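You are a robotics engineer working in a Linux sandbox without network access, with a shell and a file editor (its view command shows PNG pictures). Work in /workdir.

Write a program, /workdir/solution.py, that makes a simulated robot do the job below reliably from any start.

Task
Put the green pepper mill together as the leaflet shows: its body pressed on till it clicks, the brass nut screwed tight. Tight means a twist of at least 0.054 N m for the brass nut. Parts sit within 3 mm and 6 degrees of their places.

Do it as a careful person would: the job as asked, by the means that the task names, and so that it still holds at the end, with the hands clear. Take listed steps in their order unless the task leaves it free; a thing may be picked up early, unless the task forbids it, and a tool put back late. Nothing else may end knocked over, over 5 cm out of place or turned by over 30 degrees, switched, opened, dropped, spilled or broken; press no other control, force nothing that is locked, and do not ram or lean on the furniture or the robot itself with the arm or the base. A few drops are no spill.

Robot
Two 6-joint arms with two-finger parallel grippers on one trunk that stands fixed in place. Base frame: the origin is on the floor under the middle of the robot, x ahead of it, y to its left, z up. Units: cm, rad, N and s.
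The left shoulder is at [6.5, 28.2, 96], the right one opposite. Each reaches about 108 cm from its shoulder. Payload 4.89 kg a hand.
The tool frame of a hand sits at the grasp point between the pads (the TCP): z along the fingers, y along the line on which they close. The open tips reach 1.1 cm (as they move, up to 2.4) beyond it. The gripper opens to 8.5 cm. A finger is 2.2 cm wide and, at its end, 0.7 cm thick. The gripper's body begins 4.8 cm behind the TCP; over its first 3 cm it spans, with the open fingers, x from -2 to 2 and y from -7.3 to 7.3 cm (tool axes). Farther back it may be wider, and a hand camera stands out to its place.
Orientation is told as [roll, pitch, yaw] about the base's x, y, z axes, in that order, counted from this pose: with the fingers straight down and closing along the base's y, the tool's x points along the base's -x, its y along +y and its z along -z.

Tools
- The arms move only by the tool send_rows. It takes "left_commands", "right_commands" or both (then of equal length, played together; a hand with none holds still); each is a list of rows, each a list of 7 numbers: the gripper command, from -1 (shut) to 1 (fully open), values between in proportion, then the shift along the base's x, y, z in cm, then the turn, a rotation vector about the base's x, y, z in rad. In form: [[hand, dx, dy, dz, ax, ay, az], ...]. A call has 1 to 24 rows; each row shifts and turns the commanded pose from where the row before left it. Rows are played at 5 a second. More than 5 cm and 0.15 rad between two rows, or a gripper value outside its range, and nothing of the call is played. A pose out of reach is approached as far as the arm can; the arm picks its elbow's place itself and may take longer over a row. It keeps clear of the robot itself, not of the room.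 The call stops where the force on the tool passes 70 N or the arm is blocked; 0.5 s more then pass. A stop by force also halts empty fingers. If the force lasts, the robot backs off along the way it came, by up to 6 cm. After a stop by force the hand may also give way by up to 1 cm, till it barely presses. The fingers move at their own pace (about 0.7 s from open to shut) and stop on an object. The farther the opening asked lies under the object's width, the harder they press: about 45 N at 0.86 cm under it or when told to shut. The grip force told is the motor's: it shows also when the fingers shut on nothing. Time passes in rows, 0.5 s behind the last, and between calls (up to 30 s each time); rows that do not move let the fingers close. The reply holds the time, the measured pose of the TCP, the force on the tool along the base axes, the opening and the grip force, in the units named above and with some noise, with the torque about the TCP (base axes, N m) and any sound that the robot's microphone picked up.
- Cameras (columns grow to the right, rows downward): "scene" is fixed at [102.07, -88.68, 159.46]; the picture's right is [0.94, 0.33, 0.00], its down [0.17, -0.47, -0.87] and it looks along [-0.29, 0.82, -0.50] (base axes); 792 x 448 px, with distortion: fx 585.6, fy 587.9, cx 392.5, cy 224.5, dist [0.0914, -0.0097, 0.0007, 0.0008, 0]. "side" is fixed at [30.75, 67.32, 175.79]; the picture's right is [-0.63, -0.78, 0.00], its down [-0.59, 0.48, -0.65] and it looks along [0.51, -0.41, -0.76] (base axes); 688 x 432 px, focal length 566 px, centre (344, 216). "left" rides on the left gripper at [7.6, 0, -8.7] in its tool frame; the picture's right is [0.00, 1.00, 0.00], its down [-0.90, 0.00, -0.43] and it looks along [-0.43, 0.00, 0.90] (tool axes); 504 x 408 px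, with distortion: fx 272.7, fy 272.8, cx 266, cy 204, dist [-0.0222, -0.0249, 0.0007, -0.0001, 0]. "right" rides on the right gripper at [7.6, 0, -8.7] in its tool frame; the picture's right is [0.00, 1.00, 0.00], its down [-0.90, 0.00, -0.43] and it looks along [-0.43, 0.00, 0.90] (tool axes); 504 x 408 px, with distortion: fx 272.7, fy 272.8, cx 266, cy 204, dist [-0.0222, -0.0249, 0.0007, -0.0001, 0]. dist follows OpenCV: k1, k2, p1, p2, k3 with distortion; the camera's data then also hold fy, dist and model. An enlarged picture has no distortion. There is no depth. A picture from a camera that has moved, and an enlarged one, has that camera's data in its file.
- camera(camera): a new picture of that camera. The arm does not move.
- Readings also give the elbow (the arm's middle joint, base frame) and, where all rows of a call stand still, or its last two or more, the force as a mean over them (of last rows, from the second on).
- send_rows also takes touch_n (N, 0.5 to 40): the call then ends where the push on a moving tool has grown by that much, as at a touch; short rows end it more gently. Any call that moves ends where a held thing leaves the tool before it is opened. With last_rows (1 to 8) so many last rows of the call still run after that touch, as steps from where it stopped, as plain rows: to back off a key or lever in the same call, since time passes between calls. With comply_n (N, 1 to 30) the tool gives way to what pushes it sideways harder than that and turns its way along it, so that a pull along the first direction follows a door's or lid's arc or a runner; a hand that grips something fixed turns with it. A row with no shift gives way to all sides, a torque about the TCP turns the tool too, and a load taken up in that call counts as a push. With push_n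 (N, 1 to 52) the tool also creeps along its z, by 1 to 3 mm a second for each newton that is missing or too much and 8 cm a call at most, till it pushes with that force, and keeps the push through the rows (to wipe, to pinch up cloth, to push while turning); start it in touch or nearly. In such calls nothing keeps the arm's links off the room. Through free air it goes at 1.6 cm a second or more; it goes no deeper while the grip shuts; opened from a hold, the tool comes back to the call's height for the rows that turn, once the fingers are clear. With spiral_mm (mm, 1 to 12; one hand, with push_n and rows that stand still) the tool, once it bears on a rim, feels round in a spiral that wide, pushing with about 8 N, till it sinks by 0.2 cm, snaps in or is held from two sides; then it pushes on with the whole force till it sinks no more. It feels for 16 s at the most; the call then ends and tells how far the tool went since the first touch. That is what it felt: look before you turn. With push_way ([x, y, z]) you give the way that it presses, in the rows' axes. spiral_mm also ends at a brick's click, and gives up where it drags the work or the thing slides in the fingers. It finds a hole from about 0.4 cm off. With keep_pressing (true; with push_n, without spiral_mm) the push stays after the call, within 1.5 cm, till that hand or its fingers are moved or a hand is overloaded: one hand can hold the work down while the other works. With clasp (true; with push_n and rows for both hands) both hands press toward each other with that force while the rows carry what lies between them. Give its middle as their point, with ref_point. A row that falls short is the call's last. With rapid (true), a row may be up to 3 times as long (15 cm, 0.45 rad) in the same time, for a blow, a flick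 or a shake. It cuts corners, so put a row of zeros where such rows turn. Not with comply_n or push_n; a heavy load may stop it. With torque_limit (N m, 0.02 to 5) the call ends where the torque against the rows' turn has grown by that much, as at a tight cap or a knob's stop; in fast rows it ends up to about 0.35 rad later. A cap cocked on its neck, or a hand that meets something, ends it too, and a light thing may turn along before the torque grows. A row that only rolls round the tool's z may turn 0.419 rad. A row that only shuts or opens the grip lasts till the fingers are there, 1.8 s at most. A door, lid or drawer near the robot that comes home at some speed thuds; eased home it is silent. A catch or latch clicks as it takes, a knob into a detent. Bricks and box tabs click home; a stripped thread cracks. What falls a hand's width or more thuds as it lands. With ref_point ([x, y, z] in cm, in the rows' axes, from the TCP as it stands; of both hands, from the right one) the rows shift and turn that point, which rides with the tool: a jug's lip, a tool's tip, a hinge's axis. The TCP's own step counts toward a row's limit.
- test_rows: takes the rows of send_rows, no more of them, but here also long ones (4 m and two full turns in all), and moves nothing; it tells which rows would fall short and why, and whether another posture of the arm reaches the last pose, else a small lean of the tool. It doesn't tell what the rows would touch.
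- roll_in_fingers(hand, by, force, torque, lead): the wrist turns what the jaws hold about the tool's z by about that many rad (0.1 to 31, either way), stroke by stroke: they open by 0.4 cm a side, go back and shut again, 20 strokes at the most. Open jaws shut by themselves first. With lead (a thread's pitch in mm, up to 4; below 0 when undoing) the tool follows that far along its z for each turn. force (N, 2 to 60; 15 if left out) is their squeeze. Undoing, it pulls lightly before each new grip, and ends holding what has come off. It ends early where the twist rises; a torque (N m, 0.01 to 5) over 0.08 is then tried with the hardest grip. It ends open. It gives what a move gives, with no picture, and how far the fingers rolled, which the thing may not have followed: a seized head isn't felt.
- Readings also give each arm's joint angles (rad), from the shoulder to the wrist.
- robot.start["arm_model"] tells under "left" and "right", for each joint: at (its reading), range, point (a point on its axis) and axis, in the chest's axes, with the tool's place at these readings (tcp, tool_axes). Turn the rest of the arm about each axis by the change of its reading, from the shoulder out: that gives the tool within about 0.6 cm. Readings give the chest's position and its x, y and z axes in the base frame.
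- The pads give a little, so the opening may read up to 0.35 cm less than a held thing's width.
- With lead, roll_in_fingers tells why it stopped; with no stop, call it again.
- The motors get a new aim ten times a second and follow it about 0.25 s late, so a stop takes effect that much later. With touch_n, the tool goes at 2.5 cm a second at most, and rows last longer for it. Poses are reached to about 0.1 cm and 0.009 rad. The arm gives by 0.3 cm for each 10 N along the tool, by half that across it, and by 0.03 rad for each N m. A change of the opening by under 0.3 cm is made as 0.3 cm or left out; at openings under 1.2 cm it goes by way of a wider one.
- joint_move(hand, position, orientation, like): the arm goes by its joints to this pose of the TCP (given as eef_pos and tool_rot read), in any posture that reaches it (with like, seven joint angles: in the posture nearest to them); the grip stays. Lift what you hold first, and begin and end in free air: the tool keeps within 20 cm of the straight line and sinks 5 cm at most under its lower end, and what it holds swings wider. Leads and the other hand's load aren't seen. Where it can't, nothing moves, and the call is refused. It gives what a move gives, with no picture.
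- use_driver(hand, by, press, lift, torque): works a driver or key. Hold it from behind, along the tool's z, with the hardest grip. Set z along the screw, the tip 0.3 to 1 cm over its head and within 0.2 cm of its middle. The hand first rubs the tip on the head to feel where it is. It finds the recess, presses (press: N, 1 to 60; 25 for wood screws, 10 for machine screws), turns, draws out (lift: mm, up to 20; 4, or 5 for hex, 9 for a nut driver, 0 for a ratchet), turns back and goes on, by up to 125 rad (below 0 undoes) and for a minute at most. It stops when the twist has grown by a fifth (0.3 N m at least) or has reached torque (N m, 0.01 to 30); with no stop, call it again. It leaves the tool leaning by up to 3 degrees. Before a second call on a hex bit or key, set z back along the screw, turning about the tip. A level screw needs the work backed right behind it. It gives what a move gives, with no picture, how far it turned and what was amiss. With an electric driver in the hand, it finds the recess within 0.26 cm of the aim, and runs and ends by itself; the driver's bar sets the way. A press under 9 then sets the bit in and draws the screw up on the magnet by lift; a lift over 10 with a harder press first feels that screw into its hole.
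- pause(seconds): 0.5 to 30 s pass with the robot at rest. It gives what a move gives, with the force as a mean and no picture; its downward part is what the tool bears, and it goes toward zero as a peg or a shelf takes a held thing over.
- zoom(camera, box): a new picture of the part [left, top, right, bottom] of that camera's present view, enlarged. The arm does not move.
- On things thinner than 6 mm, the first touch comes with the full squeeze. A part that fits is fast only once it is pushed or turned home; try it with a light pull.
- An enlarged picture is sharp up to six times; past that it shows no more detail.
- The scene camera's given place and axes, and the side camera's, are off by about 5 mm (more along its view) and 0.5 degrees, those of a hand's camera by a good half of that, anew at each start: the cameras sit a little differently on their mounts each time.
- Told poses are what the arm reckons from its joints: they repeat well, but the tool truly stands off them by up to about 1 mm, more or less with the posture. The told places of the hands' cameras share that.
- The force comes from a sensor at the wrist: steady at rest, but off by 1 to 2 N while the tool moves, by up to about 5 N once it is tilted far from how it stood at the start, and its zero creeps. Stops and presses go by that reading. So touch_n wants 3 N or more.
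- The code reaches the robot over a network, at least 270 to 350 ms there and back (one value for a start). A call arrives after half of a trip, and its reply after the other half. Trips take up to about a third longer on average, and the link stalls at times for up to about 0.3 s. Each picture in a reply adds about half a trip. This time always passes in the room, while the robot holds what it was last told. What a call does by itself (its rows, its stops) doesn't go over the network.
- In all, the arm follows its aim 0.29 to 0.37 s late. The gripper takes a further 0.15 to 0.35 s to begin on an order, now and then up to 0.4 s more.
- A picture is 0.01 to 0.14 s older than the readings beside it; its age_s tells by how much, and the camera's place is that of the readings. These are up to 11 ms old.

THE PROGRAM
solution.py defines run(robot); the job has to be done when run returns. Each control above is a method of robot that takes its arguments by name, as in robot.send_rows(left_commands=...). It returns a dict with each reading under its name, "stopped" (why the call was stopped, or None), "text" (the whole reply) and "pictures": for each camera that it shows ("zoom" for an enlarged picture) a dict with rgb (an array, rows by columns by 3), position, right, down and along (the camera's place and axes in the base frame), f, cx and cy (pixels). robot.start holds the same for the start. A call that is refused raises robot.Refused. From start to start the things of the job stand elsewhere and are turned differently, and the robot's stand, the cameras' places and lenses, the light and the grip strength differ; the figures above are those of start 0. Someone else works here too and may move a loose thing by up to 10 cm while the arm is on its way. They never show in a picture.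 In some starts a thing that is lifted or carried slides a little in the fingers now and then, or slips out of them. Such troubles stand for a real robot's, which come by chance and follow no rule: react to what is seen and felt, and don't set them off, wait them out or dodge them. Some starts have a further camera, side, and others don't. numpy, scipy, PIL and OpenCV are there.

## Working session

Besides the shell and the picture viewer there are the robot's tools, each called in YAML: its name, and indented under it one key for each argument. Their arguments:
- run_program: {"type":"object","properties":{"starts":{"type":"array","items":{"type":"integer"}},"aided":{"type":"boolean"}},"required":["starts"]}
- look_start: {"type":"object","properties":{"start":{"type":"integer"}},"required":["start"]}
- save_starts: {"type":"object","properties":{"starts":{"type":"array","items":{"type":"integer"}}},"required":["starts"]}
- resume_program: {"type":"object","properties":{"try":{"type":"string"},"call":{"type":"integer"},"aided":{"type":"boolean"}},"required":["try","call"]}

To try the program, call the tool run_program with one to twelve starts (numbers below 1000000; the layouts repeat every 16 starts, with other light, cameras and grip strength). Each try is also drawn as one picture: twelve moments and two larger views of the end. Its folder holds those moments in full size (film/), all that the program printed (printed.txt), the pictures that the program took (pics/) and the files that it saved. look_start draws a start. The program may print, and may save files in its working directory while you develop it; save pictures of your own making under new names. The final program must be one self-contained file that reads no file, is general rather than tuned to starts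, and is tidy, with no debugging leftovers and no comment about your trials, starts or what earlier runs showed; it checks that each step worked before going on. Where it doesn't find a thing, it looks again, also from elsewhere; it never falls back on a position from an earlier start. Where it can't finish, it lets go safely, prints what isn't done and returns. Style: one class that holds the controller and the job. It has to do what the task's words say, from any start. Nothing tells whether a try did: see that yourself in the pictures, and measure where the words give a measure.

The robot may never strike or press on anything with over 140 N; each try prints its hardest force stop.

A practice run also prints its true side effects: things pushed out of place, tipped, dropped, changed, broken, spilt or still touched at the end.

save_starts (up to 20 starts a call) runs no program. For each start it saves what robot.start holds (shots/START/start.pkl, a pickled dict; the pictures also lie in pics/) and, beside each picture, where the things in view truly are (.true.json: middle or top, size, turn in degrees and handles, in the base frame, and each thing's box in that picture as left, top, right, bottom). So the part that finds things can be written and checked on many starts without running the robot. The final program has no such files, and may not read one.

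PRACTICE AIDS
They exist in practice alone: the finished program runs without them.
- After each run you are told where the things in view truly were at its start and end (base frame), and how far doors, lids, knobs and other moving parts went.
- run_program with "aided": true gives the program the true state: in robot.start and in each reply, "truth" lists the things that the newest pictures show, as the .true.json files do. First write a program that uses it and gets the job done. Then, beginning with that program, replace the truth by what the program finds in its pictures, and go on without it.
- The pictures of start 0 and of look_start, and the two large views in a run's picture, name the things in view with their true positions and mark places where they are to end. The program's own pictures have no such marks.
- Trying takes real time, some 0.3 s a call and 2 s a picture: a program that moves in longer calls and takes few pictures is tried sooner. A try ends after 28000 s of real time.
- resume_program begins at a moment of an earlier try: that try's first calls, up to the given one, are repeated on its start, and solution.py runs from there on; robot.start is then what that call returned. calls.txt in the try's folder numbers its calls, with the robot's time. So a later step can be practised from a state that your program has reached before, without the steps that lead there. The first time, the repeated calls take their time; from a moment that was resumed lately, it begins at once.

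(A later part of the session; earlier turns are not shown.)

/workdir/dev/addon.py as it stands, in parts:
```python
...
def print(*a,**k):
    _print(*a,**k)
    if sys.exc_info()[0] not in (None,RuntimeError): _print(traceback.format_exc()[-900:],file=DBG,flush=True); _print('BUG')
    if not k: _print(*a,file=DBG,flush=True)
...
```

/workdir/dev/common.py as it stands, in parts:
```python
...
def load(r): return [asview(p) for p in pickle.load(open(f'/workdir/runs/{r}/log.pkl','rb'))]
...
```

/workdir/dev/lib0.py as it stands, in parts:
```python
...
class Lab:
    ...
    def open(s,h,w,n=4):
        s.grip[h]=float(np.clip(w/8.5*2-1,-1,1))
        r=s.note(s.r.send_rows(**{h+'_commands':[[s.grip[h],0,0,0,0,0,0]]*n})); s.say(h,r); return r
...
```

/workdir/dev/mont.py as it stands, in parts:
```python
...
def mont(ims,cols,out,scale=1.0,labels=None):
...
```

run_program:
  starts: [200,201,202,203,204,205,206,207,208,209,210,211]

```text
start 200: the program ran to its end; ended at 728 s after 302 calls; force stops 0; side effects: none; picture: runs/048_start200/film.png
truly, at the start (base frame, cm): mill foot middle [71.6, -1.1, 91.3], turned -163.0 degrees; mill shaft middle [73.1, -16.7, 99.7], turned -56.0 degrees; grinding ring middle [60.9, -20.9, 90.9], turned 143.0 degrees; mill spring middle [64.0, 3.8, 91.2], turned -34.0 degrees; shaft guide middle [57.7, 12.9, 91.3], turned -180.0 degrees; green mill top middle [65.8, 11.7, 92.2], turned 38.0 degrees; green mill body middle [74.4, 10.5, 95.6], turned -88.0 degrees; brass nut middle [64.1, -9.6, 90.8], turned -144.0 degrees; shaft rack middle [73.1, -16.7, 90.9], turned -56.0 degrees; dish cloth middle [66.7, -38.2, 90.1], its own corners [[54.6, -25.8, 90.3], [54.1, -49.5, 90.1], [78.0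, -50.1, 90.1], [78.5, -26.4, 90.1]], 100% lying open; leaflet middle [66.6, 38.8, 103.3], turned -87.0 degrees
truly, at the end (base frame, cm): mill foot middle [71.6, -1.1, 91.3], turned -163.0 degrees; mill shaft middle [71.6, -1.1, 99.6], turned -71.0 degrees; grinding ring middle [71.6, -1.1, 92.5], turned 159.0 degrees; mill spring middle [71.6, -1.0, 94.4], turned -58.0 degrees; shaft guide middle [71.6, -1.1, 102.9], turned -175.0 degrees; green mill top middle [71.6, -1.0, 105.3], turned 19.0 degrees; green mill body middle [71.6, -1.1, 97.2], turned -100.0 degrees; brass nut middle [71.6, -1.0, 108.3], turned -167.0 degrees; leaflet middle [66.6, 38.8, 103.3], turned -87.0 degrees; dish cloth middle [66.7, -38.2, 90.1], its own corners [[54.6, -25.8, 90.3], [54.1, -49.5, 90.1], [78.0, -50.1, 90.1], [78.5, -26.4, 90.1]], 100% lying open
truly, parts that move: salt mill nut turns from 0 (shut) to 180 (open) degrees: 0 at the start, 0 to 0 on the way, 0 at the end; salt mill head turns from 0 (shut) to 360 (open) degrees: 0 at the start, 0 to 0 on the way, 0 at the end; kitchen scale tare button slides from 0 (shut) to 2 (open) mm: -0 at the start, -0 to -0 on the way, -0 at the end

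start 201: the program ran to its end; ended at 802 s after 329 calls; force stops 0; side effects: none; picture: runs/048_start201/film.png
truly, at the start (base frame, cm): mill foot middle [65.4, 13.0, 91.3], turned 62.0 degrees; mill shaft middle [73.6, -5.0, 99.7], turned -122.0 degrees; grinding ring middle [57.2, 14.9, 90.9], turned 162.0 degrees; mill spring middle [72.6, 2.9, 91.2], turned 71.0 degrees; shaft guide middle [64.1, 0.4, 91.3], turned 71.0 degrees; green mill top middle [65.6, 22.3, 92.2], turned 9.0 degrees; green mill body middle [74.7, 21.1, 95.6], turned -87.0 degrees; brass nut middle [57.5, 4.0, 90.8], turned -60.0 degrees; leaflet middle [68.0, 49.0, 103.3], turned -90.0 degrees
truly, at the end (base frame, cm): mill foot middle [60.6, -7.9, 91.3], turned 47.0 degrees; mill shaft middle [60.7, -7.9, 99.6], turned -125.0 degrees; grinding ring middle [60.6, -7.9, 92.5], turned 147.0 degrees; mill spring middle [60.6, -7.9, 94.4], turned 20.0 degrees; shaft guide middle [60.7, -7.9, 102.9], turned 71.0 degrees; green mill top middle [60.6, -7.9, 105.3], turned -126.0 degrees; green mill body middle [60.6, -7.9, 97.2], turned -148.0 degrees; brass nut middle [60.7, -7.9, 108.3], turned -65.0 degrees; leaflet middle [68.0, 49.0, 103.3], turned -90.0 degrees; dish cloth middle [66.7, -28.2, 90.1], its own corners [[54.6, -15.8, 90.3], [54.1, -39.4, 90.1], [78.0, -40.1, 90.1], [78.5, -16.4, 90.1]], 100% lying open
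truly, parts that move: salt mill head turns from 0 (shut) to 360 (open) degrees: 0 at the start, 0 to 0 on the way, 0 at the end; salt mill nut turns from 0 (shut) to 180 (open) degrees: 0 at the start, 0 to 0 on the way, 0 at the end; kitchen scale tare button slides from 0 (shut) to 2 (open) mm: -0 at the start, -0 to -0 on the way, -0 at the end

start 202: the program ran to its end; ended at 754 s after 304 calls; force stops 0; side effects: none; picture: runs/048_start202/film.png
truly, at the start (base frame, cm): mill foot middle [63.8, -3.9, 91.3], turned 6.0 degrees; mill shaft middle [79.4, -3.7, 99.7], turned -109.0 degrees; grinding ring middle [62.1, 15.1, 90.9], turned 112.0 degrees; mill spring middle [66.5, -18.5, 91.2], turned 66.0 degrees; shaft guide middle [64.1, 3.9, 91.3], turned 87.0 degrees; green mill top middle [71.9, 13.9, 92.2], turned 121.0 degrees; green mill body middle [80.0, 14.0, 95.6], turned -90.0 degrees; brass nut middle [74.1, 5.2, 90.8], turned -17.0 degrees; leaflet middle [71.4, 42.8, 103.3], turned -88.0 degrees
truly, at the end (base frame, cm): mill foot middle [63.8, -3.9, 91.3], turned 6.0 degrees; mill shaft middle [63.8, -4.0, 99.6], turned -119.0 degrees; grinding ring middle [63.8, -3.9, 92.5], turned 83.0 degrees; mill spring middle [63.7, -3.9, 94.4], turned 85.0 degrees; shaft guide middle [63.8, -4.0, 102.9], turned 104.0 degrees; green mill top middle [63.8, -4.0, 105.3], turned 63.0 degrees; green mill body middle [63.8, -3.9, 97.2], turned -148.0 degrees; brass nut middle [63.8, -4.0, 108.3], turned -12.0 degrees; leaflet middle [71.4, 42.8, 103.3], turned -88.0 degrees
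truly, parts that move: salt mill nut turns from 0 (shut) to 180 (open) degrees: 0 at the start, 0 to 0 on the way, 0 at the end; salt mill head turns from 0 (shut) to 360 (open) degrees: 0 at the start, 0 to 0 on the way, 0 at the end; kitchen scale tare button slides from 0 (shut) to 2 (open) mm: -0 at the start, -0 to -0 on the way, -0 at the end

start 203: the program ran to its end; ended at 530 s after 267 calls; force stops 0; side effects: none; picture: runs/048_start203/film.png
truly, at the start (base frame, cm): mill foot middle [81.4, -1.0, 91.3], turned 13.0 degrees; mill shaft middle [87.2, -10.2, 99.7], turned -80.0 degrees; grinding ring middle [73.1, -7.8, 90.9], turned -120.0 degrees; mill spring middle [77.9, -15.4, 91.2], turned -49.0 degrees; shaft guide middle [74.7, 15.4, 91.3], turned -6.0 degrees; green mill top middle [72.1, 6.4, 92.2], turned 54.0 degrees; green mill body middle [84.7, 14.0, 92.7], turned -120.0 degrees; brass nut middle [87.1, -17.9, 90.8], turned 90.0 degrees; leaflet middle [81.4, 43.7, 103.3], turned -89.0 degrees
truly, at the end (base frame, cm): mill foot middle [73.0, -1.1, 91.3], turned 13.0 degrees; mill shaft middle [73.0, -1.1, 99.6], turned -59.0 degrees; grinding ring middle [73.0, -1.1, 92.5], turned -133.0 degrees; mill spring middle [86.7, -3.9, 90.7], turned 42.0 degrees; shaft guide middle [74.7, 15.4, 91.3], turned -6.0 degrees; green mill top middle [72.1, 6.4, 92.2], turned 54.0 degrees; green mill body middle [84.7, 14.0, 92.7], turned -120.0 degrees; brass nut middle [87.1, -17.9, 90.8], turned 90.0 degrees
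truly, parts that move: kitchen scale tare button slides from 0 (shut) to 2 (open) mm: -0 at the start, -0 to -0 on the way, -0 at the end; salt mill nut turns from 0 (shut) to 180 (open) degrees: 0 at the start, 0 to 0 on the way, 0 at the end; salt mill head turns from 0 (shut) to 360 (open) degrees: 0 at the start, 0 to 0 on the way, 0 at the end
Trouble: the foot slipped out of the fingers.
Trouble: the spring slipped out of the fingers.
Trouble: no hand can get at the spring.
Trouble: no hand can get at the spring.
Trouble: no hand can get at the spring.
Trouble: no hand can get at the spring.
Not done: put on the spring, put on the body, press the body home, put on the guide, put on the top, put on the nut, tighten the nut.

start 204: the program ran to its end; ended at 812 s after 340 calls; force stops 0; side effects: none; picture: runs/048_start204/film.png
truly, at the start (base frame, cm): mill foot middle [81.8, 9.9, 91.3], turned -166.0 degrees; mill shaft middle [89.0, 0.4, 99.7], turned -81.0 degrees; grinding ring middle [77.9, -1.7, 90.9], turned 16.0 degrees; mill spring middle [76.8, -6.9, 91.2], turned 176.0 degrees; shaft guide middle [72.2, 12.0, 91.3], turned 12.0 degrees; green mill top middle [76.9, 24.4, 92.2], turned 68.0 degrees; green mill body middle [89.7, 22.4, 95.6], turned -94.0 degrees; brass nut middle [86.5, -8.3, 90.8], turned -61.0 degrees; leaflet middle [81.0, 58.5, 103.3], turned -92.0 degrees; dish cloth middle [81.7, -23.2, 90.1], its own corners [[69.6, -10.8, 90.3], [69.1, -34.4, 90.1], [93.0, -35.1, 90.1], [93.5, -11.4, 90.1]], 100% lying open
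truly, at the end (base frame, cm): mill foot middle [73.6, 4.5, 91.3], turned 179.0 degrees; mill shaft middle [73.6, 4.6, 99.6], turned -63.0 degrees; grinding ring middle [73.5, 4.5, 92.5], turned -31.0 degrees; mill spring middle [73.6, 4.6, 94.4], turned -171.0 degrees; shaft guide middle [73.6, 4.5, 102.9], turned 21.0 degrees; green mill top middle [73.6, 4.6, 105.3], turned 26.0 degrees; green mill body middle [73.6, 4.5, 97.2], turned -69.0 degrees; brass nut middle [73.6, 4.6, 108.3], turned -52.0 degrees
truly, parts that move: kitchen scale tare button slides from 0 (shut) to 2 (open) mm: -0 at the start, -0 to -0 on the way, -0 at the end; kettle switch turns from 0 (shut) to 14 (open) degrees: 0 at the start, 0 to 0 on the way, 0 at the end; salt mill head turns from 0 (shut) to 360 (open) degrees: 0 at the start, 0 to 0 on the way, 0 at the end; salt mill nut turns from 0 (shut) to 180 (open) degrees: 0 at the start, 0 to 0 on the way, 0 at the end

start 205: the program ran to its end; ended at 798 s after 331 calls; force stops 0; side effects: none; picture: runs/048_start205/film.png
truly, at the start (base frame, cm): mill foot middle [81.6, 1.8, 91.3], turned 61.0 degrees; mill shaft middle [85.2, -11.8, 99.7], turned -90.0 degrees; grinding ring middle [75.4, -14.4, 90.9], turned 110.0 degrees; mill spring middle [67.5, 7.6, 91.2], turned 136.0 degrees; shaft guide middle [68.8, 13.7, 91.3], turned 69.0 degrees; green mill top middle [71.7, -5.2, 92.2], turned 33.0 degrees; green mill body middle [79.4, 14.1, 92.7], turned -53.0 degrees; brass nut middle [68.3, 3.0, 90.8], turned -119.0 degrees; dish cloth middle [76.7, -33.2, 90.1], its own corners [[64.6, -20.8, 90.3], [64.1, -44.5, 90.1], [88.0, -45.1, 90.1], [88.5, -21.4, 90.1]], 100% lying open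; shaft rack middle [85.2, -11.8, 90.9], turned -90.0 degrees
truly, at the end (base frame, cm): mill foot middle [68.6, -12.9, 91.3], turned 61.0 degrees; mill shaft middle [68.6, -12.9, 99.6], turned -73.0 degrees; grinding ring middle [68.6, -12.9, 92.5], turned 110.0 degrees; mill spring middle [68.7, -12.9, 94.4], turned 167.0 degrees; shaft guide middle [68.6, -12.9, 102.9], turned 70.0 degrees; green mill top middle [68.6, -12.9, 105.3], turned 108.0 degrees; green mill body middle [68.6, -12.9, 97.2], turned 152.0 degrees; brass nut middle [68.6, -12.9, 108.3], turned -129.0 degrees
truly, parts that move: salt mill head turns from 0 (shut) to 360 (open) degrees: 0 at the start, 0 to 0 on the way, 0 at the end; salt mill nut turns from 0 (shut) to 180 (open) degrees: 0 at the start, 0 to 0 on the way, 0 at the end; kitchen scale tare button slides from 0 (shut) to 2 (open) mm: -0 at the start, -0 to -0 on the way, -0 at the end; kettle switch turns from 0 (shut) to 14 (open) degrees: 0 at the start, 0 to 0 on the way, 0 at the end

start 206: the program ran to its end; ended at 363 s after 186 calls; force stops 0; side effects: none; picture: runs/048_start206/film.png
truly, at the start (base frame, cm): mill foot middle [85.7, 5.9, 91.3], turned -87.0 degrees; mill shaft middle [86.0, -5.0, 99.7], turned -64.0 degrees; grinding ring middle [73.5, -10.5, 90.9], turned 54.0 degrees; mill spring middle [79.5, -14.3, 91.2], turned 60.0 degrees; shaft guide middle [74.6, 2.0, 91.3], turned -92.0 degrees; green mill top middle [76.1, 16.8, 92.2], turned -19.0 degrees; green mill body middle [85.1, 16.5, 92.7], turned 83.0 degrees; brass nut middle [78.8, 10.5, 90.8], turned 86.0 degrees; leaflet middle [81.0, 44.6, 103.3], turned -94.0 degrees; dish cloth middle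 [81.7, -33.2, 90.1], its own corners [[69.6, -20.8, 90.3], [69.1, -44.5, 90.1], [93.0, -45.1, 90.1], [93.5, -21.4, 90.1]], 100% lying open; shaft rack middle [86.0, -5.0, 90.9], turned -64.0 degrees
truly, at the end (base frame, cm): mill foot middle [74.0, 1.6, 92.8], turned -71.0 degrees; mill shaft middle [86.0, -5.0, 99.7], turned -64.0 degrees; grinding ring middle [73.5, -10.5, 90.9], turned 54.0 degrees; mill spring middle [79.5, -14.3, 91.2], turned 60.0 degrees; shaft guide middle [74.9, 3.9, 91.3], turned -90.0 degrees; green mill top middle [76.1, 16.8, 92.2], turned -19.0 degrees; green mill body middle [85.1, 16.5, 92.7], turned 83.0 degrees; brass nut middle [78.8, 10.5, 90.8], turned 86.0 degrees
truly, parts that move: salt mill head turns from 0 (shut) to 360 (open) degrees: 0 at the start, 0 to 0 on the way, 0 at the end; salt mill nut turns from 0 (shut) to 180 (open) degrees: 0 at the start, 0 to 0 on the way, 0 at the end
Trouble: the foot slipped out of the fingers.
Trouble: the foot slipped out of the fingers.
Trouble: the foot and the guide can't be seen.
Trouble: the foot and the guide can't be seen.
Trouble: the foot and the guide can't be seen.
Not done: place the foot, put on the shaft, put on the ring, put on the spring, put on the body, press the body home, put on the guide, put on the top, put on the nut, tighten the nut.

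start 207: the program ran to its end; ended at 949 s after 406 calls; force stops 0; side effects: none; picture: runs/048_start207/film.png
truly, at the start (base frame, cm): mill foot middle [77.7, -9.0, 91.3], turned -4.0 degrees; mill shaft middle [79.8, -17.5, 99.7], turned -90.0 degrees; grinding ring middle [68.9, -26.8, 90.9], turned 148.0 degrees; mill spring middle [69.3, -2.4, 91.2], turned -173.0 degrees; shaft guide middle [62.4, -14.7, 91.3], turned -97.0 degrees; green mill top middle [68.7, 7.4, 92.2], turned 8.0 degrees; green mill body middle [78.1, 6.9, 92.7], turned -175.0 degrees; brass nut middle [71.1, -18.0, 90.8], turned 110.0 degrees; leaflet middle [71.1, 33.1, 103.3], turned -90.0 degrees; dish cloth middle [71.7, -43.2, 90.1], its own corners [[59.6, -30.8, 90.3], [59.1, -54.4, 90.1], [83.0, -55.1, 90.1], [83.5, -31.4, 90.1]], 100% lying open
truly, at the end (base frame, cm): mill foot middle [77.7, -9.0, 91.3], turned -4.0 degrees; mill shaft middle [77.7, -9.0, 99.6], turned -84.0 degrees; grinding ring middle [77.7, -9.0, 92.5], turned -152.0 degrees; mill spring middle [77.7, -9.1, 94.4], turned 161.0 degrees; shaft guide middle [77.7, -9.1, 102.9], turned -179.0 degrees; green mill top middle [77.7, -9.0, 105.3], turned -174.0 degrees; green mill body middle [77.7, -9.0, 97.2], turned 162.0 degrees; brass nut middle [77.7, -9.0, 108.3], turned 125.0 degrees; leaflet middle [71.1, 33.1, 103.3], turned -90.0 degrees
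truly, parts that move: salt mill nut turns from 0 (shut) to 180 (open) degrees: 0 at the start, 0 to 0 on the way, 0 at the end; salt mill head turns from 0 (shut) to 360 (open) degrees: 0 at the start, 0 to 0 on the way, 0 at the end; kitchen scale tare button slides from 0 (shut) to 2 (open) mm: -0 at the start, -0 to -0 on the way, -0 at the end
Trouble: the top slipped out of the fingers.
Trouble: the top slipped out of the fingers.

start 208: the program ran to its end; ended at 835 s after 362 calls; force stops 0; side effects: none; picture: runs/048_start208/film.png
truly, at the start (base frame, cm): mill foot middle [82.5, 7.3, 91.3], turned -104.0 degrees; mill shaft middle [90.5, -10.0, 99.7], turned -90.0 degrees; grinding ring middle [87.2, 19.5, 90.9], turned -161.0 degrees; mill spring middle [81.2, -18.9, 91.2], turned -92.0 degrees; shaft guide middle [71.6, 19.5, 91.3], turned 53.0 degrees; green mill top middle [72.6, 3.8, 92.2], turned 130.0 degrees; green mill body middle [78.8, -9.2, 92.7], turned 110.0 degrees; brass nut middle [83.5, 0.8, 90.8], turned 7.0 degrees; dish cloth middle [81.7, -33.2, 90.1], its own corners [[69.6, -20.8, 90.3], [69.1, -44.4, 90.1], [93.0, -45.1, 90.1], [93.5, -21.4, 90.1]], 100% lying open; shaft rack middle [90.5, -10.0, 90.9], turned -90.0 degrees
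truly, at the end (base frame, cm): mill foot middle [73.8, 12.2, 91.3], turned -89.0 degrees; mill shaft middle [73.8, 12.3, 99.6], turned -72.0 degrees; grinding ring middle [73.8, 12.2, 92.5], turned 110.0 degrees; shaft guide middle [73.8, 12.3, 102.9], turned 69.0 degrees; green mill top middle [73.7, 12.3, 105.3], turned 109.0 degrees; green mill body middle [73.8, 12.2, 97.2], turned -149.0 degrees; brass nut middle [73.8, 12.3, 108.3], turned -19.0 degrees
truly, parts that move: salt mill head turns from 0 (shut) to 360 (open) degrees: 0 at the start, 0 to 0 on the way, 0 at the end; salt mill nut turns from 0 (shut) to 180 (open) degrees: 0 at the start, 0 to 0 on the way, 0 at the end; kitchen scale tare button slides from 0 (shut) to 2 (open) mm: -0 at the start, -0 to -0 on the way, -0 at the end; kettle switch turns from 0 (shut) to 14 (open) degrees: 0 at the start, 0 to 0 on the way, 0 at the end
Trouble: the ring isn't where it was.

start 209: the program ran to its end; ended at 789 s after 349 calls; force stops 0; side effects: none; picture: runs/048_start209/film.png
truly, at the start (base frame, cm): mill foot middle [71.3, 0.0, 91.3], turned -156.0 degrees; mill shaft middle [75.5, -10.0, 99.7], turned -90.0 degrees; grinding ring middle [73.6, -17.8, 90.9], turned -76.0 degrees; mill spring middle [64.6, -3.7, 91.2], turned -131.0 degrees; shaft guide middle [61.8, -9.8, 91.3], turned 154.0 degrees; green mill top middle [72.0, 11.0, 92.2], turned -32.0 degrees; green mill body middle [56.5, 17.5, 92.7], turned -53.0 degrees; brass nut middle [60.1, -16.7, 90.8], turned -128.0 degrees; dish cloth middle [66.7, -33.2, 90.1], its own corners [[54.6, -20.8, 90.3], [54.1, -44.5, 90.1], [78.0, -45.1, 90.1], [78.5, -21.4, 90.1]], 100% lying open; leaflet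 middle [65.2, 46.9, 103.3], turned -88.0 degrees; salt mill nut middle [93.0, 39.0, 108.4], turned to 0.0 degrees (shut 0.0, open 180.0); salt mill head middle [93.0, 39.0, 105.2], turned to 0.0 degrees (shut 0.0, open 360.0); shaft rack middle [75.5, -10.0, 90.9], turned -90.0 degrees; oven glove middle [90.1, -33.9, 91.4], turned -85.0 degrees; salt mill middle [93.0, 39.0, 96.3], turned -90.0 degrees
truly, at the end (base frame, cm): mill foot middle [71.3, 0.0, 91.3], turned -156.0 degrees; mill shaft middle [71.3, 0.0, 99.6], turned -75.0 degrees; grinding ring middle [71.3, -0.1, 92.5], turned -136.0 degrees; mill spring middle [71.4, -0.1, 94.4], turned -148.0 degrees; shaft guide middle [71.3, 0.0, 102.9], turned 158.0 degrees; green mill top middle [71.3, 0.0, 105.3], turned 17.0 degrees; green mill body middle [71.3, 0.0, 97.2], turned -169.0 degrees; brass nut middle [71.3, 0.0, 108.3], turned -112.0 degrees; leaflet middle [65.2, 46.9, 103.3], turned -88.0 degrees; dish cloth middle [66.7, -33.2, 90.1], its own corners [[54.6, -20.8, 90.3], [54.1, -44.5, 90.1], [78.0, -45.1, 90.1], [78.5, -21.4, 90.1]], 100% lying open
truly, parts that move: salt mill nut turns from 0 (shut) to 180 (open) degrees: 0 at the start, 0 to 0 on the way, 0 at the end; salt mill head turns from 0 (shut) to 360 (open) degrees: 0 at the start, 0 to 0 on the way, 0 at the end; kitchen scale tare button slides from 0 (shut) to 2 (open) mm: -0 at the start, -0 to -0 on the way, -0 at the end; kettle switch turns from 0 (shut) to 14 (open) degrees: 0 at the start, 0 to 0 on the way, 0 at the end
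Trouble: the body slipped out of the fingers.

start 210: the program ran to its end; ended at 782 s after 327 calls; force stops 0; side effects: none; picture: runs/048_start210/film.png
truly, at the start (base frame, cm): mill foot middle [81.8, 5.8, 91.3], turned -6.0 degrees; mill shaft middle [85.5, -5.0, 99.7], turned -90.0 degrees; grinding ring middle [65.0, 17.0, 90.9], turned 167.0 degrees; mill spring middle [75.0, -0.5, 91.2], turned 56.0 degrees; shaft guide middle [68.1, -4.2, 91.3], turned -24.0 degrees; green mill top middle [74.2, 15.2, 92.2], turned -161.0 degrees; green mill body middle [67.1, 5.8, 92.7], turned 168.0 degrees; brass nut middle [84.5, 23.0, 90.8], turned -151.0 degrees; dish cloth middle [76.7, -28.2, 90.1], its own corners [[64.6, -15.8, 90.3], [64.1, -39.4, 90.1], [88.0, -40.1, 90.1], [88.5, -16.4, 90.1]], 100% lying open; shaft rack middle [85.5, -5.0, 90.9], turned -90.0 degrees; leaflet middle [75.3, 50.7, 103.3], turned -87.0 degrees
truly, at the end (base frame, cm): mill foot middle [67.8, -10.8, 91.3], turned -66.0 degrees; mill shaft middle [67.8, -10.8, 99.6], turned -85.0 degrees; grinding ring middle [67.8, -10.8, 92.5], turned 149.0 degrees; mill spring middle [67.8, -10.8, 94.4], turned 57.0 degrees; shaft guide middle [67.8, -10.8, 102.9], turned -28.0 degrees; green mill top middle [67.8, -10.8, 105.3], turned -174.0 degrees; green mill body middle [67.8, -10.8, 97.2], turned -168.0 degrees; brass nut middle [67.8, -10.8, 108.3], turned 150.0 degrees
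truly, parts that move: salt mill head turns from 0 (shut) to 360 (open) degrees: 0 at the start, 0 to 0 on the way, 0 at the end; salt mill nut turns from 0 (shut) to 180 (open) degrees: 0 at the start, 0 to 0 on the way, 0 at the end; kitchen scale tare button slides from 0 (shut) to 2 (open) mm: -0 at the start, -0 to -0 on the way, -0 at the end; kettle switch turns from 0 (shut) to 14 (open) degrees: 0 at the start, 0 to 0 on the way, 0 at the end

start 211: the program ran to its end; ended at 835 s after 347 calls; force stops 0; side effects: none; picture: runs/048_start211/film.png
truly, at the start (base frame, cm): mill foot middle [78.2, -2.4, 91.3], turned 174.0 degrees; mill shaft middle [71.8, -11.9, 99.7], turned -98.0 degrees; grinding ring middle [70.0, -22.2, 90.9], turned 29.0 degrees; mill spring middle [71.8, -5.4, 91.2], turned 11.0 degrees; shaft guide middle [79.5, -10.3, 91.3], turned 3.0 degrees; green mill top middle [69.2, 11.5, 92.2], turned 39.0 degrees; green mill body middle [79.9, 10.8, 92.7], turned -49.0 degrees; brass nut middle [67.6, 3.0, 90.8], turned 62.0 degrees; leaflet middle [76.5, 40.6, 103.3], turned -92.0 degrees; shaft rack middle [71.8, -11.9, 90.9], turned -98.0 degrees
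truly, at the end (base frame, cm): mill foot middle [75.8, -20.7, 91.3], turned -80.0 degrees; mill shaft middle [75.8, -20.7, 99.6], turned -114.0 degrees; grinding ring middle [75.8, -20.6, 92.5], turned 31.0 degrees; mill spring middle [75.8, -20.8, 94.4], turned -46.0 degrees; shaft guide middle [75.8, -20.7, 102.9], turned -1.0 degrees; green mill top middle [75.8, -20.7, 105.3], turned 67.0 degrees; green mill body middle [75.8, -20.7, 97.2], turned 179.0 degrees; brass nut middle [75.8, -20.7, 108.3], turned 36.0 degrees
truly, parts that move: salt mill nut turns from 0 (shut) to 180 (open) degrees: 0 at the start, 0 to 0 on the way, 0 at the end; salt mill head turns from 0 (shut) to 360 (open) degrees: 0 at the start, 0 to 0 on the way, 0 at the end; kitchen scale tare button slides from 0 (shut) to 2 (open) mm: -0 at the start, -0 to -0 on the way, -0 at the end; kettle switch turns from 0 (shut) to 14 (open) degrees: 0 at the start, 0 to 0 on the way, 0 at the end
```

```bash
cd /workdir; ls runs/048_start208/pics | wc -l; ls runs/048_start208/pics | grep png | sed -n '1,6p'; grep -n zoom runs/048_start208/calls.txt | awk '{printf "%s:%s ", NR, $2}'; cat dev/mont.py; grep -L "mill spring" runs/04[0-7]_start*/printed.txt | head -3; ls runs/048_start208; cat runs/048_start208/printed.txt
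```

```text
264
000_left.png
000_right.png
000_scene.png
000_side.png
003_zoom.png
006_zoom.png
1:4.0 2:6.9 3:10.6 4:16.3 5:19.0 6:20.8 7:28.1 8:31.0 9:34.7 10:40.4 11:43.1 12:45.0 13:47.9 14:49.1 15:52.0 16:52.7 17:53.6 18:54.4 19:55.3 20:56.0 21:59.6 22:72.5 23:75.0 24:80.5 25:85.0 26:87.2 27:92.0 28:96.2 29:105.7 30:116.9 31:119.9 32:124.5 33:126.9 34:132.4 35:136.0 36:138.2 37:144.7 38:145.3 39:151.5 40:160.6 41:163.3 42:166.4 43:173.5 44:181.0 45:198.9 46:201.8 47:205.4 48:211.2 49:213.8 50:214.4 51:215.0 52:215.6 53:218.7 54:219.3 55:220.0 56:220.7 57:221.3 58:224.0 59:227.0 60:232.2 61:236.6 62:241.8 63:245.4 64:247.6 65:256.5 66:257.1 67:272.9 68:282.2 69:284.6 70:287.6 71:293.1 72:295.5 73:300.7 74:317.1 75:340.5 76:342.8 77:346.0 78:352.4 79:355.1 80:360.3 81:364.1 82:366.2 83:377.1 84:377.6 85:393.6 86:402.9 87:414.6 88:417.4 89:436.7 90:439.4 91:444.5 92:447.0 93:452.3 94:456.0 95:458.2 96:465.0 97:465.6 98:476.8 99:486.1 100:488.8 101:491.4 102:500.1 103:502.2 104:507.5 105:510.9 106:513.1 107:519.4 108:520.0 109:531.4 110:536.6 111:546.5 112:555.7 113:559.0 114:565.6 115:567.8 116:573.2 117:576.5 118:578.6 119:585.1 120:585.8 121:589.3 122:598.4 123:606.9 124:610.1 125:627.9 126:631.0 127:814.0 128:817.1 import sys,cv2,numpy as np
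def mont(ims,cols,out,scale=1.0,labels=None):
    ims=[cv2.imread(i) if isinstance(i,str) else i[:,:,::-1].copy() for i in ims]
    ims=[cv2.resize(i,None,fx=scale,fy=scale,interpolation=cv2.INTER_AREA) if scale!=1 else i for i in ims]
    H=max(i.shape[0] for i in ims);W=max(i.shape[1] for i in ims);rows=-(-len(ims)//cols)
    M=np.zeros((H*rows,W*cols,3),np.uint8)
    for k,i in enumerate(ims):
        if labels: cv2.putText(i,str(labels[k]),(3,14),0,.45,(0,255,255),1)
        M[k//cols*H:k//cols*H+i.shape[0],k%cols*W:k%cols*W+i.shape[1]]=i
    cv2.imwrite(out,M)
if __name__=='__main__':
    mont(sys.argv[3:],int(sys.argv[1]),'/workdir/pics/a.png',float(sys.argv[2]),[f.split('/')[-1][:-4] for f in sys.argv[3:]])
runs/040_start122/printed.txt
runs/040_start123/printed.txt
runs/040_start125/printed.txt
calls.txt
film
film.png
pics
printed.txt
solution.py
Trouble: the ring isn't where it was.
```

View /workdir/runs/048_start208/film.png

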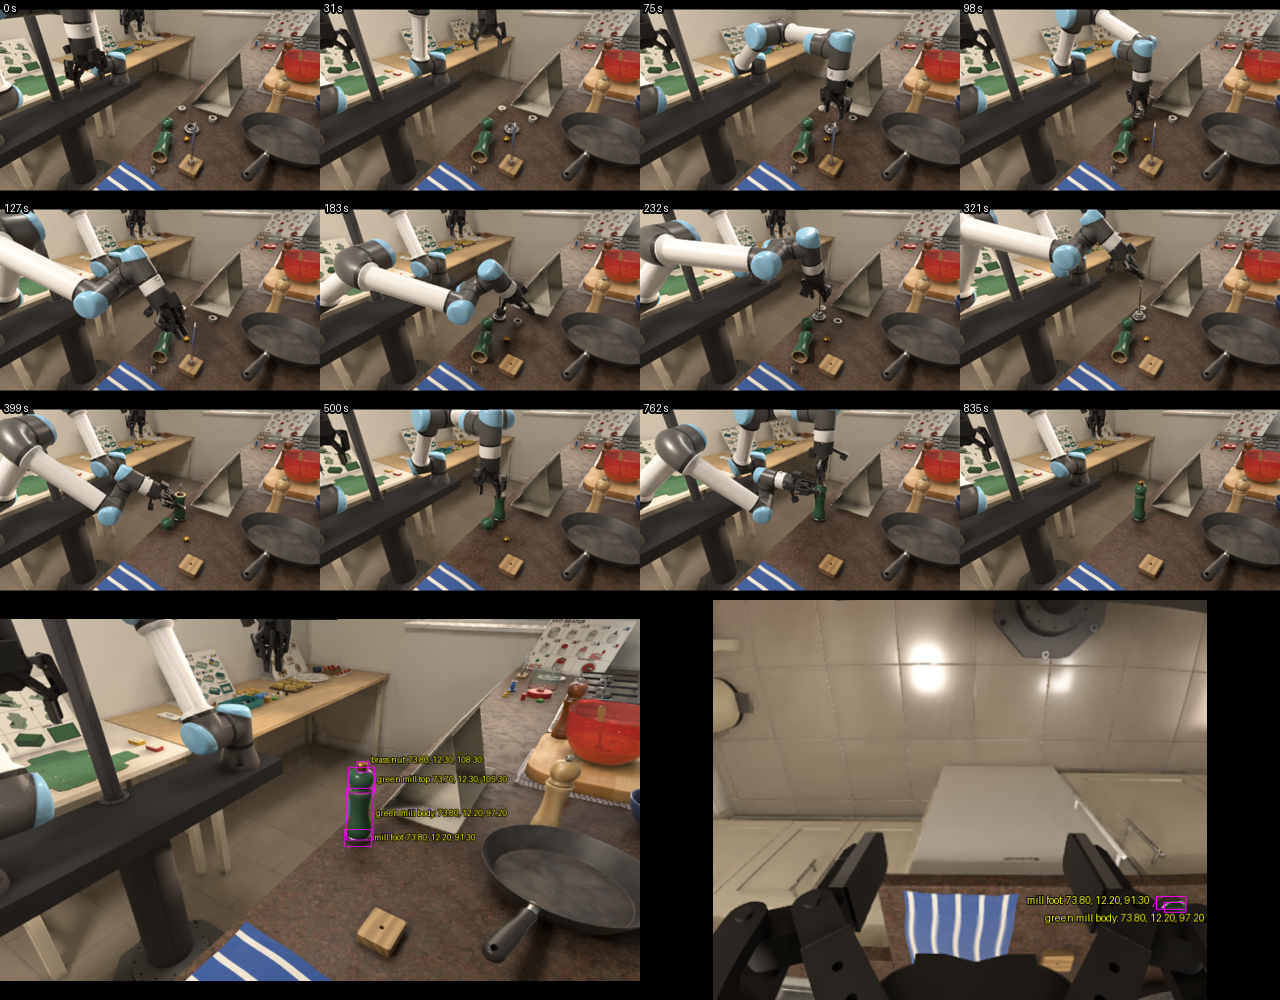

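```bash
cd /workdir; r=runs/048_start208; f=$(for t in 317.1 340.5 342.8 346.0; do n=$(grep " $t s zoom" $r/calls.txt | cut -d' ' -f1); printf "$r/pics/%03d_zoom.png " $n; done); python dev/mont.py 4 0.7 $f
```

```text
[ WARN:0@0.019] global loadsave.cpp:275 findDecoder imread_('runs/048_start208/pics/185_zoom.png'): can't open/read file: check file path/integrity
[ WARN:0@0.019] global loadsave.cpp:275 findDecoder imread_('runs/048_start208/pics/187_zoom.png'): can't open/read file: check file path/integrity
Traceback (most recent call last):
  File "/workdir/dev/mont.py", line 12, in <module>
    mont(sys.argv[3:],int(sys.argv[1]),'/workdir/pics/a.png',float(sys.argv[2]),[f.split('/')[-1][:-4] for f in sys.argv[3:]])
    ~~~~^^^^^^^^^^^^^^^^^^^^^^^^^^^^^^^^^^^^^^^^^^^^^^^^^^^^^^^^^^^^^^^^^^^^^^^^^^^^^^^^^^^^^^^^^^^^^^^^^^^^^^^^^^^^^^^^^^^^^^
  File "/workdir/dev/mont.py", line 4, in mont
    ims=[cv2.resize(i,None,fx=scale,fy=scale,interpolation=cv2.INTER_AREA) if scale!=1 else i for i in ims]
         ~~~~~~~~~~^^^^^^^^^^^^^^^^^^^^^^^^^^^^^^^^^^^^^^^^^^^^^^^^^^^^^^^
cv2.error: OpenCV(4.12.0) /io/opencv/modules/imgproc/src/resize.cpp:4208: error: (-215:Assertion failed) !ssize.empty() in function 'resize'
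```

View /workdir/pics/a.png

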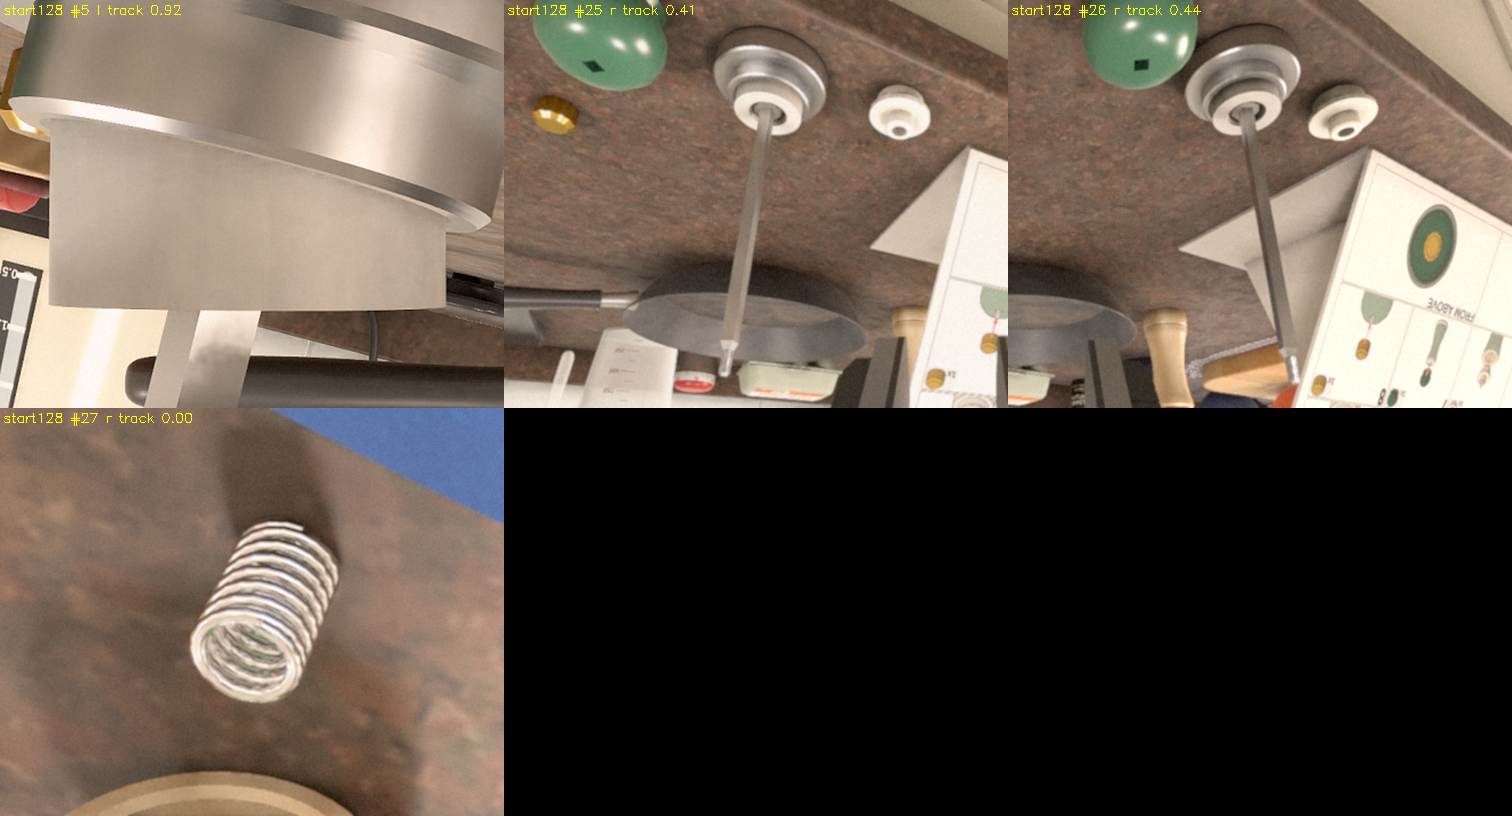

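```bash
cd /workdir; r=runs/048_start208; python - <<'E'
import glob,sys
sys.path.insert(0,'dev'); from mont import mont
r='runs/048_start208'
z=[l.split() for l in open(r+'/calls.txt') if 'zoom' in l]
P=sorted(glob.glob(r+'/pics/*_zoom.png')); print(len(z),len(P))
k=[i for i,l in enumerate(z) if l[1] in('340.5','342.8','346.0')]
mont([P[i] for i in k],3,'pics/a.png',.8,[z[i][1] for i in k])
E
```

```text
128 128
```

View /workdir/pics/a.png

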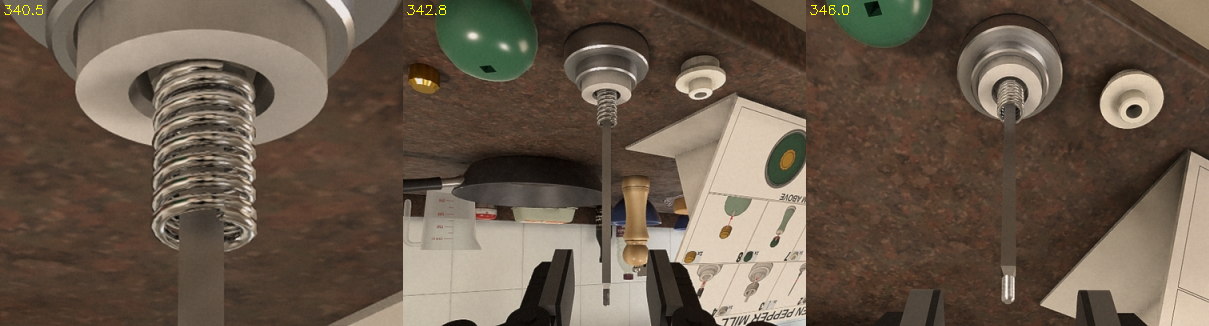

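```bash
cd /workdir; cat > dev/zs.py <<'E'
# zs.py RUN cols scale idx...: montage of the program's zoom pictures of an unlogged run
import glob,sys
sys.path.insert(0,'/workdir/dev'); from mont import mont
r='/workdir/runs/'+sys.argv[1]
z=[l.split() for l in open(r+'/calls.txt') if 'zoom' in l]; P=sorted(glob.glob(r+'/pics/*_zoom.png'))
if len(sys.argv)==2: print(' '.join(f'{i}:{l[0]}@{float(l[1]):.0f}' for i,l in enumerate(z)))
else:
    k=list(map(int,sys.argv[4:])); mont([P[i] for i in k],int(sys.argv[2]),'/workdir/pics/a.png',float(sys.argv[3]),[f'{i} {z[i][1]}' for i in k])
E
python dev/zs.py 048_start206; grep -n pause runs/048_start206/calls.txt;  python dev/zs.py 048_start203 | cut -c400-; grep -n pause runs/048_start203/calls.txt
```

```text
0:3@4 1:5@7 2:7@11 3:9@17 4:11@20 5:12@22 6:15@29 7:17@32 8:19@36 9:21@42 10:23@45 11:24@47 12:26@50 13:27@51 14:28@52 15:29@53 16:30@54 17:31@55 18:32@56 19:33@56 20:37@74 21:39@77 22:42@83 23:45@87 24:47@90 25:54@107 26:56@110 27:58@114 28:60@120 29:62@122 30:63@123 31:64@124 32:65@124 33:66@125 34:67@126 35:68@127 36:69@128 37:70@128 38:74@145 39:76@148 40:79@154 41:82@159 42:84@162 43:91@181 44:93@184 45:95@188 46:97@194 47:99@196 48:100@197 49:101@198 50:102@198 51:103@199 52:105@202 53:107@212 54:108@213 55:109@213 56:112@220 57:114@223 58:116@227 59:118@233 60:120@236 61:121@236 62:124@244 63:126@247 64:128@251 65:130@257 66:132@260 67:133@260 68:134@261 69:135@262 70:136@262 71:137@263 72:138@264 73:139@264 74:142@272 75:144@275 76:146@279 77:148@285 78:150@287 79:151@288 80:153@291 81:156@306 82:158@309 83:160@312 84:162@318 85:164@321 86:165@322 87:166@322 88:167@323 89:168@324 90:170@328 91:171@335 92:172@336 93:173@336 94:176@343 95:178@346 96:180@350 97:182@355 98:184@358 99:185@359
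49:49 94.2 s pause
86:86 168.4 s pause
44:89@171 45:94@180 46:97@191 47:99@194 48:102@199 49:104@201 50:107@206 51:110@210 52:112@212 53:114@217 54:115@218 55:119@224 56:124@233 57:126@236 58:128@239 59:131@244 60:133@246 61:136@252 62:139@256 63:141@258 64:143@265 65:144@266 66:150@282 67:155@292 68:157@295 69:159@297 70:162@302 71:164@304 72:167@309 73:177@332 74:179@335 75:181@339 76:183@345 77:185@348 78:186@348 79:187@349 80:188@350 81:189@350 82:190@351 83:191@352 84:193@356 85:196@383 86:198@386 87:200@390 88:202@395 89:204@398 90:205@399 91:207@401 92:209@404 93:210@404 94:211@405 95:212@406 96:214@409 97:215@410 98:217@413 99:220@432 100:222@435 101:224@439 102:226@445 103:228@447 104:229@448 105:230@449 106:231@449 107:232@450 108:233@451 109:234@451 110:235@452 111:237@455 112:239@461 113:243@483 114:245@485 115:247@489 116:249@495 117:251@498 118:252@498 119:254@501 120:256@503 121:257@504 122:258@505 123:260@508 124:261@508 125:263@512 126:264@512 127:266@515
49:49 97.6 s pause
172:172 320.2 s pause
```

```bash
cd /workdir; python dev/zs.py 048_start206 4 0.62 28 33 41 46 51 52 53 60; cp pics/a.png pics/b.png; python dev/zs.py 048_start203 4 0.62 74 76 83 84;  python dev/mont.py 1 1 pics/b.png pics/a.png
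```

```text
(no output)
```

View /workdir/pics/a.png

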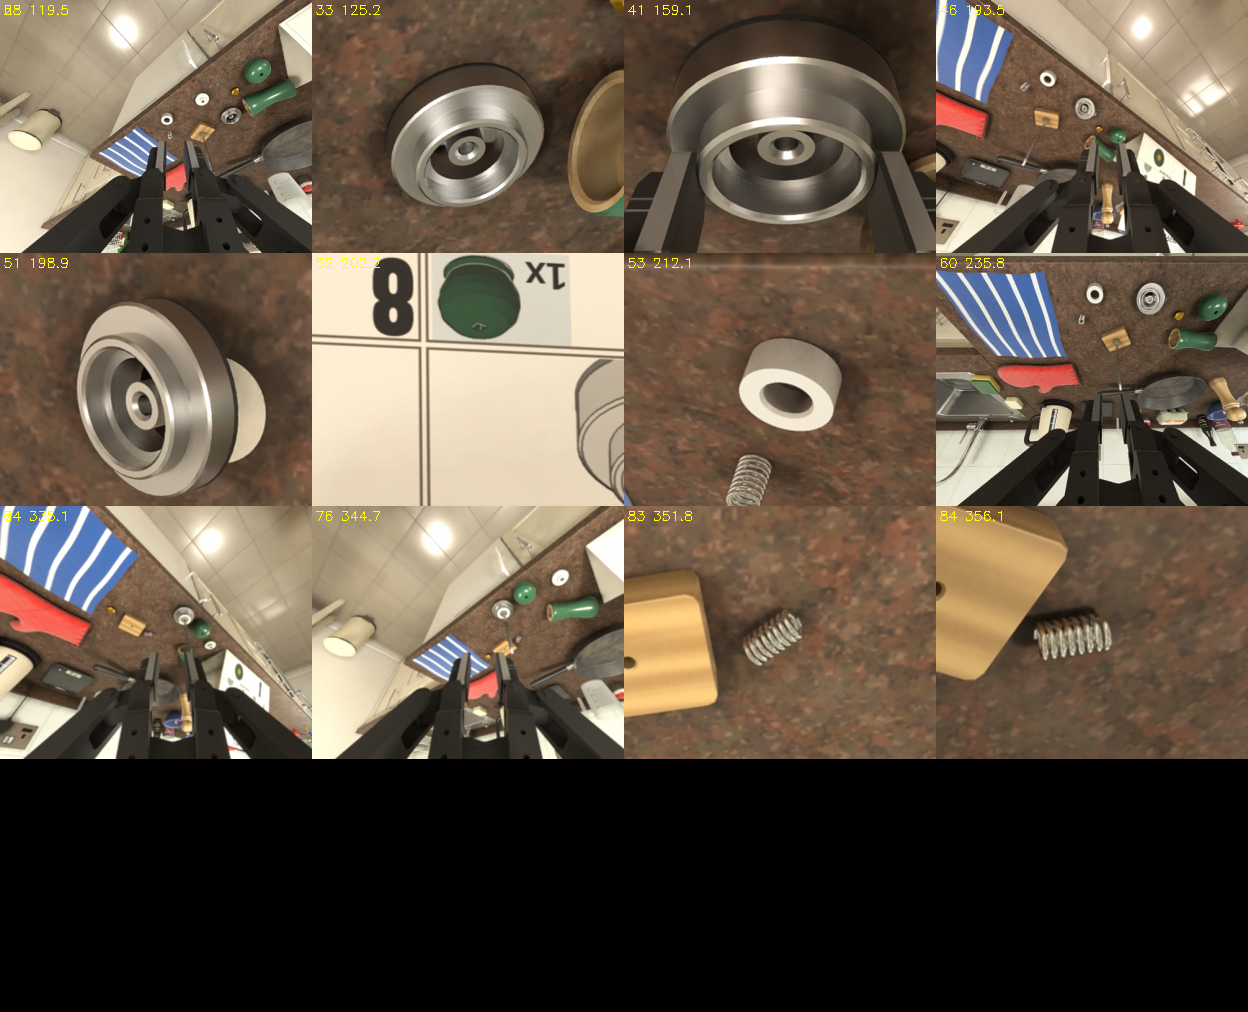

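```bash
cd /workdir; python - <<'E'
import glob,re,collections,json
C=collections.defaultdict(list); n=0
for f in sorted(glob.glob('runs/0[34][0-9]_start*/printed.txt')):
    r=f.split('/')[1]
    if int(r[:3]) not in (35,38,40,43,47,48): continue
    n+=1; t=open(f).read(); s=re.findall(r'the (\w+) slipped',t)
    for k,p in enumerate(s): C[p].append(r[-3:]+('!' if 'Not done' in t and k==len(s)-1 else ''))
print(n); 
for p,v in C.items(): print(p,len(v),*v)
for f in glob.glob('shots/0/pics/*side.true.json')+glob.glob('shots/0/*side.true.json'):
    d=json.load(open(f)); d=d['things'] if isinstance(d,dict) else d
    print([ (t['name'],t.get('size')) for t in d])
E
grep -n '"rack"' src/*.py | cut -c1-170
```

```text
72
spring 5 100! 106! 124 148 203!
foot 8 103 121! 128! 142 147 203 206 206!
nut 6 108 108 112 112 149 150
ring 3 112 137 147
body 3 132 142! 209
guide 1 150
top 2 207 207
[('mill foot', [6.2, 6.2, 2.6]), ('mill shaft', [2.3, 2.3, 18.0]), ('grinding ring', [3.6, 3.6, 1.8]), ('mill spring', [1.5, 1.5, 2.4]), ('shaft guide', [3.8, 3.8, 2.5]), ('green mill top', [5.5, 5.5, 4.4]), ('green mill body', [5.7, 5.7, 11.2]), ('brass nut', [2.2, 2.2, 1.6]), ('dish cloth', None), ('shaft rack', [7.0, 6.0, 1.8]), ('leaflet', [42.0, 19.3, 26.5])]
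src/a_shapes.py:58:             "guide": "white", "top": "green", "nut": "brass", "rack": "wood"}
src/e_find.py:49:    special = {"rack": (3.0, [1.8]), "body": (2.2, [2, 5, 8])}
src/e_find.py:58:    found = upright_sightings(views, "rack" if name == "shaft" else name, level)
src/e_grasp.py:46:    return without(things, name, "rack") if name == "shaft" and not is_lying(pose) else without(things, name)
src/h_look.py:141:                for _, x, y, _ in sightings(views, "rack", self.level)[:1]:
src/h_look.py:142:                    self.things["rack"] = shift(x, y, self.level)
src/h_look.py:145:        self.fence_off(outline_of(without(self.things, "rack"))[:, 0].max())
src/h_look.py:202:        taken = solids_of(without(self.things, "rack", *self.group(name, pose))) + self.furniture[1:]
src/i_steps.py:155:        neighbours = sorted(without(self.things, "rack", name, *self.built), key=remoteness)[:3]
```

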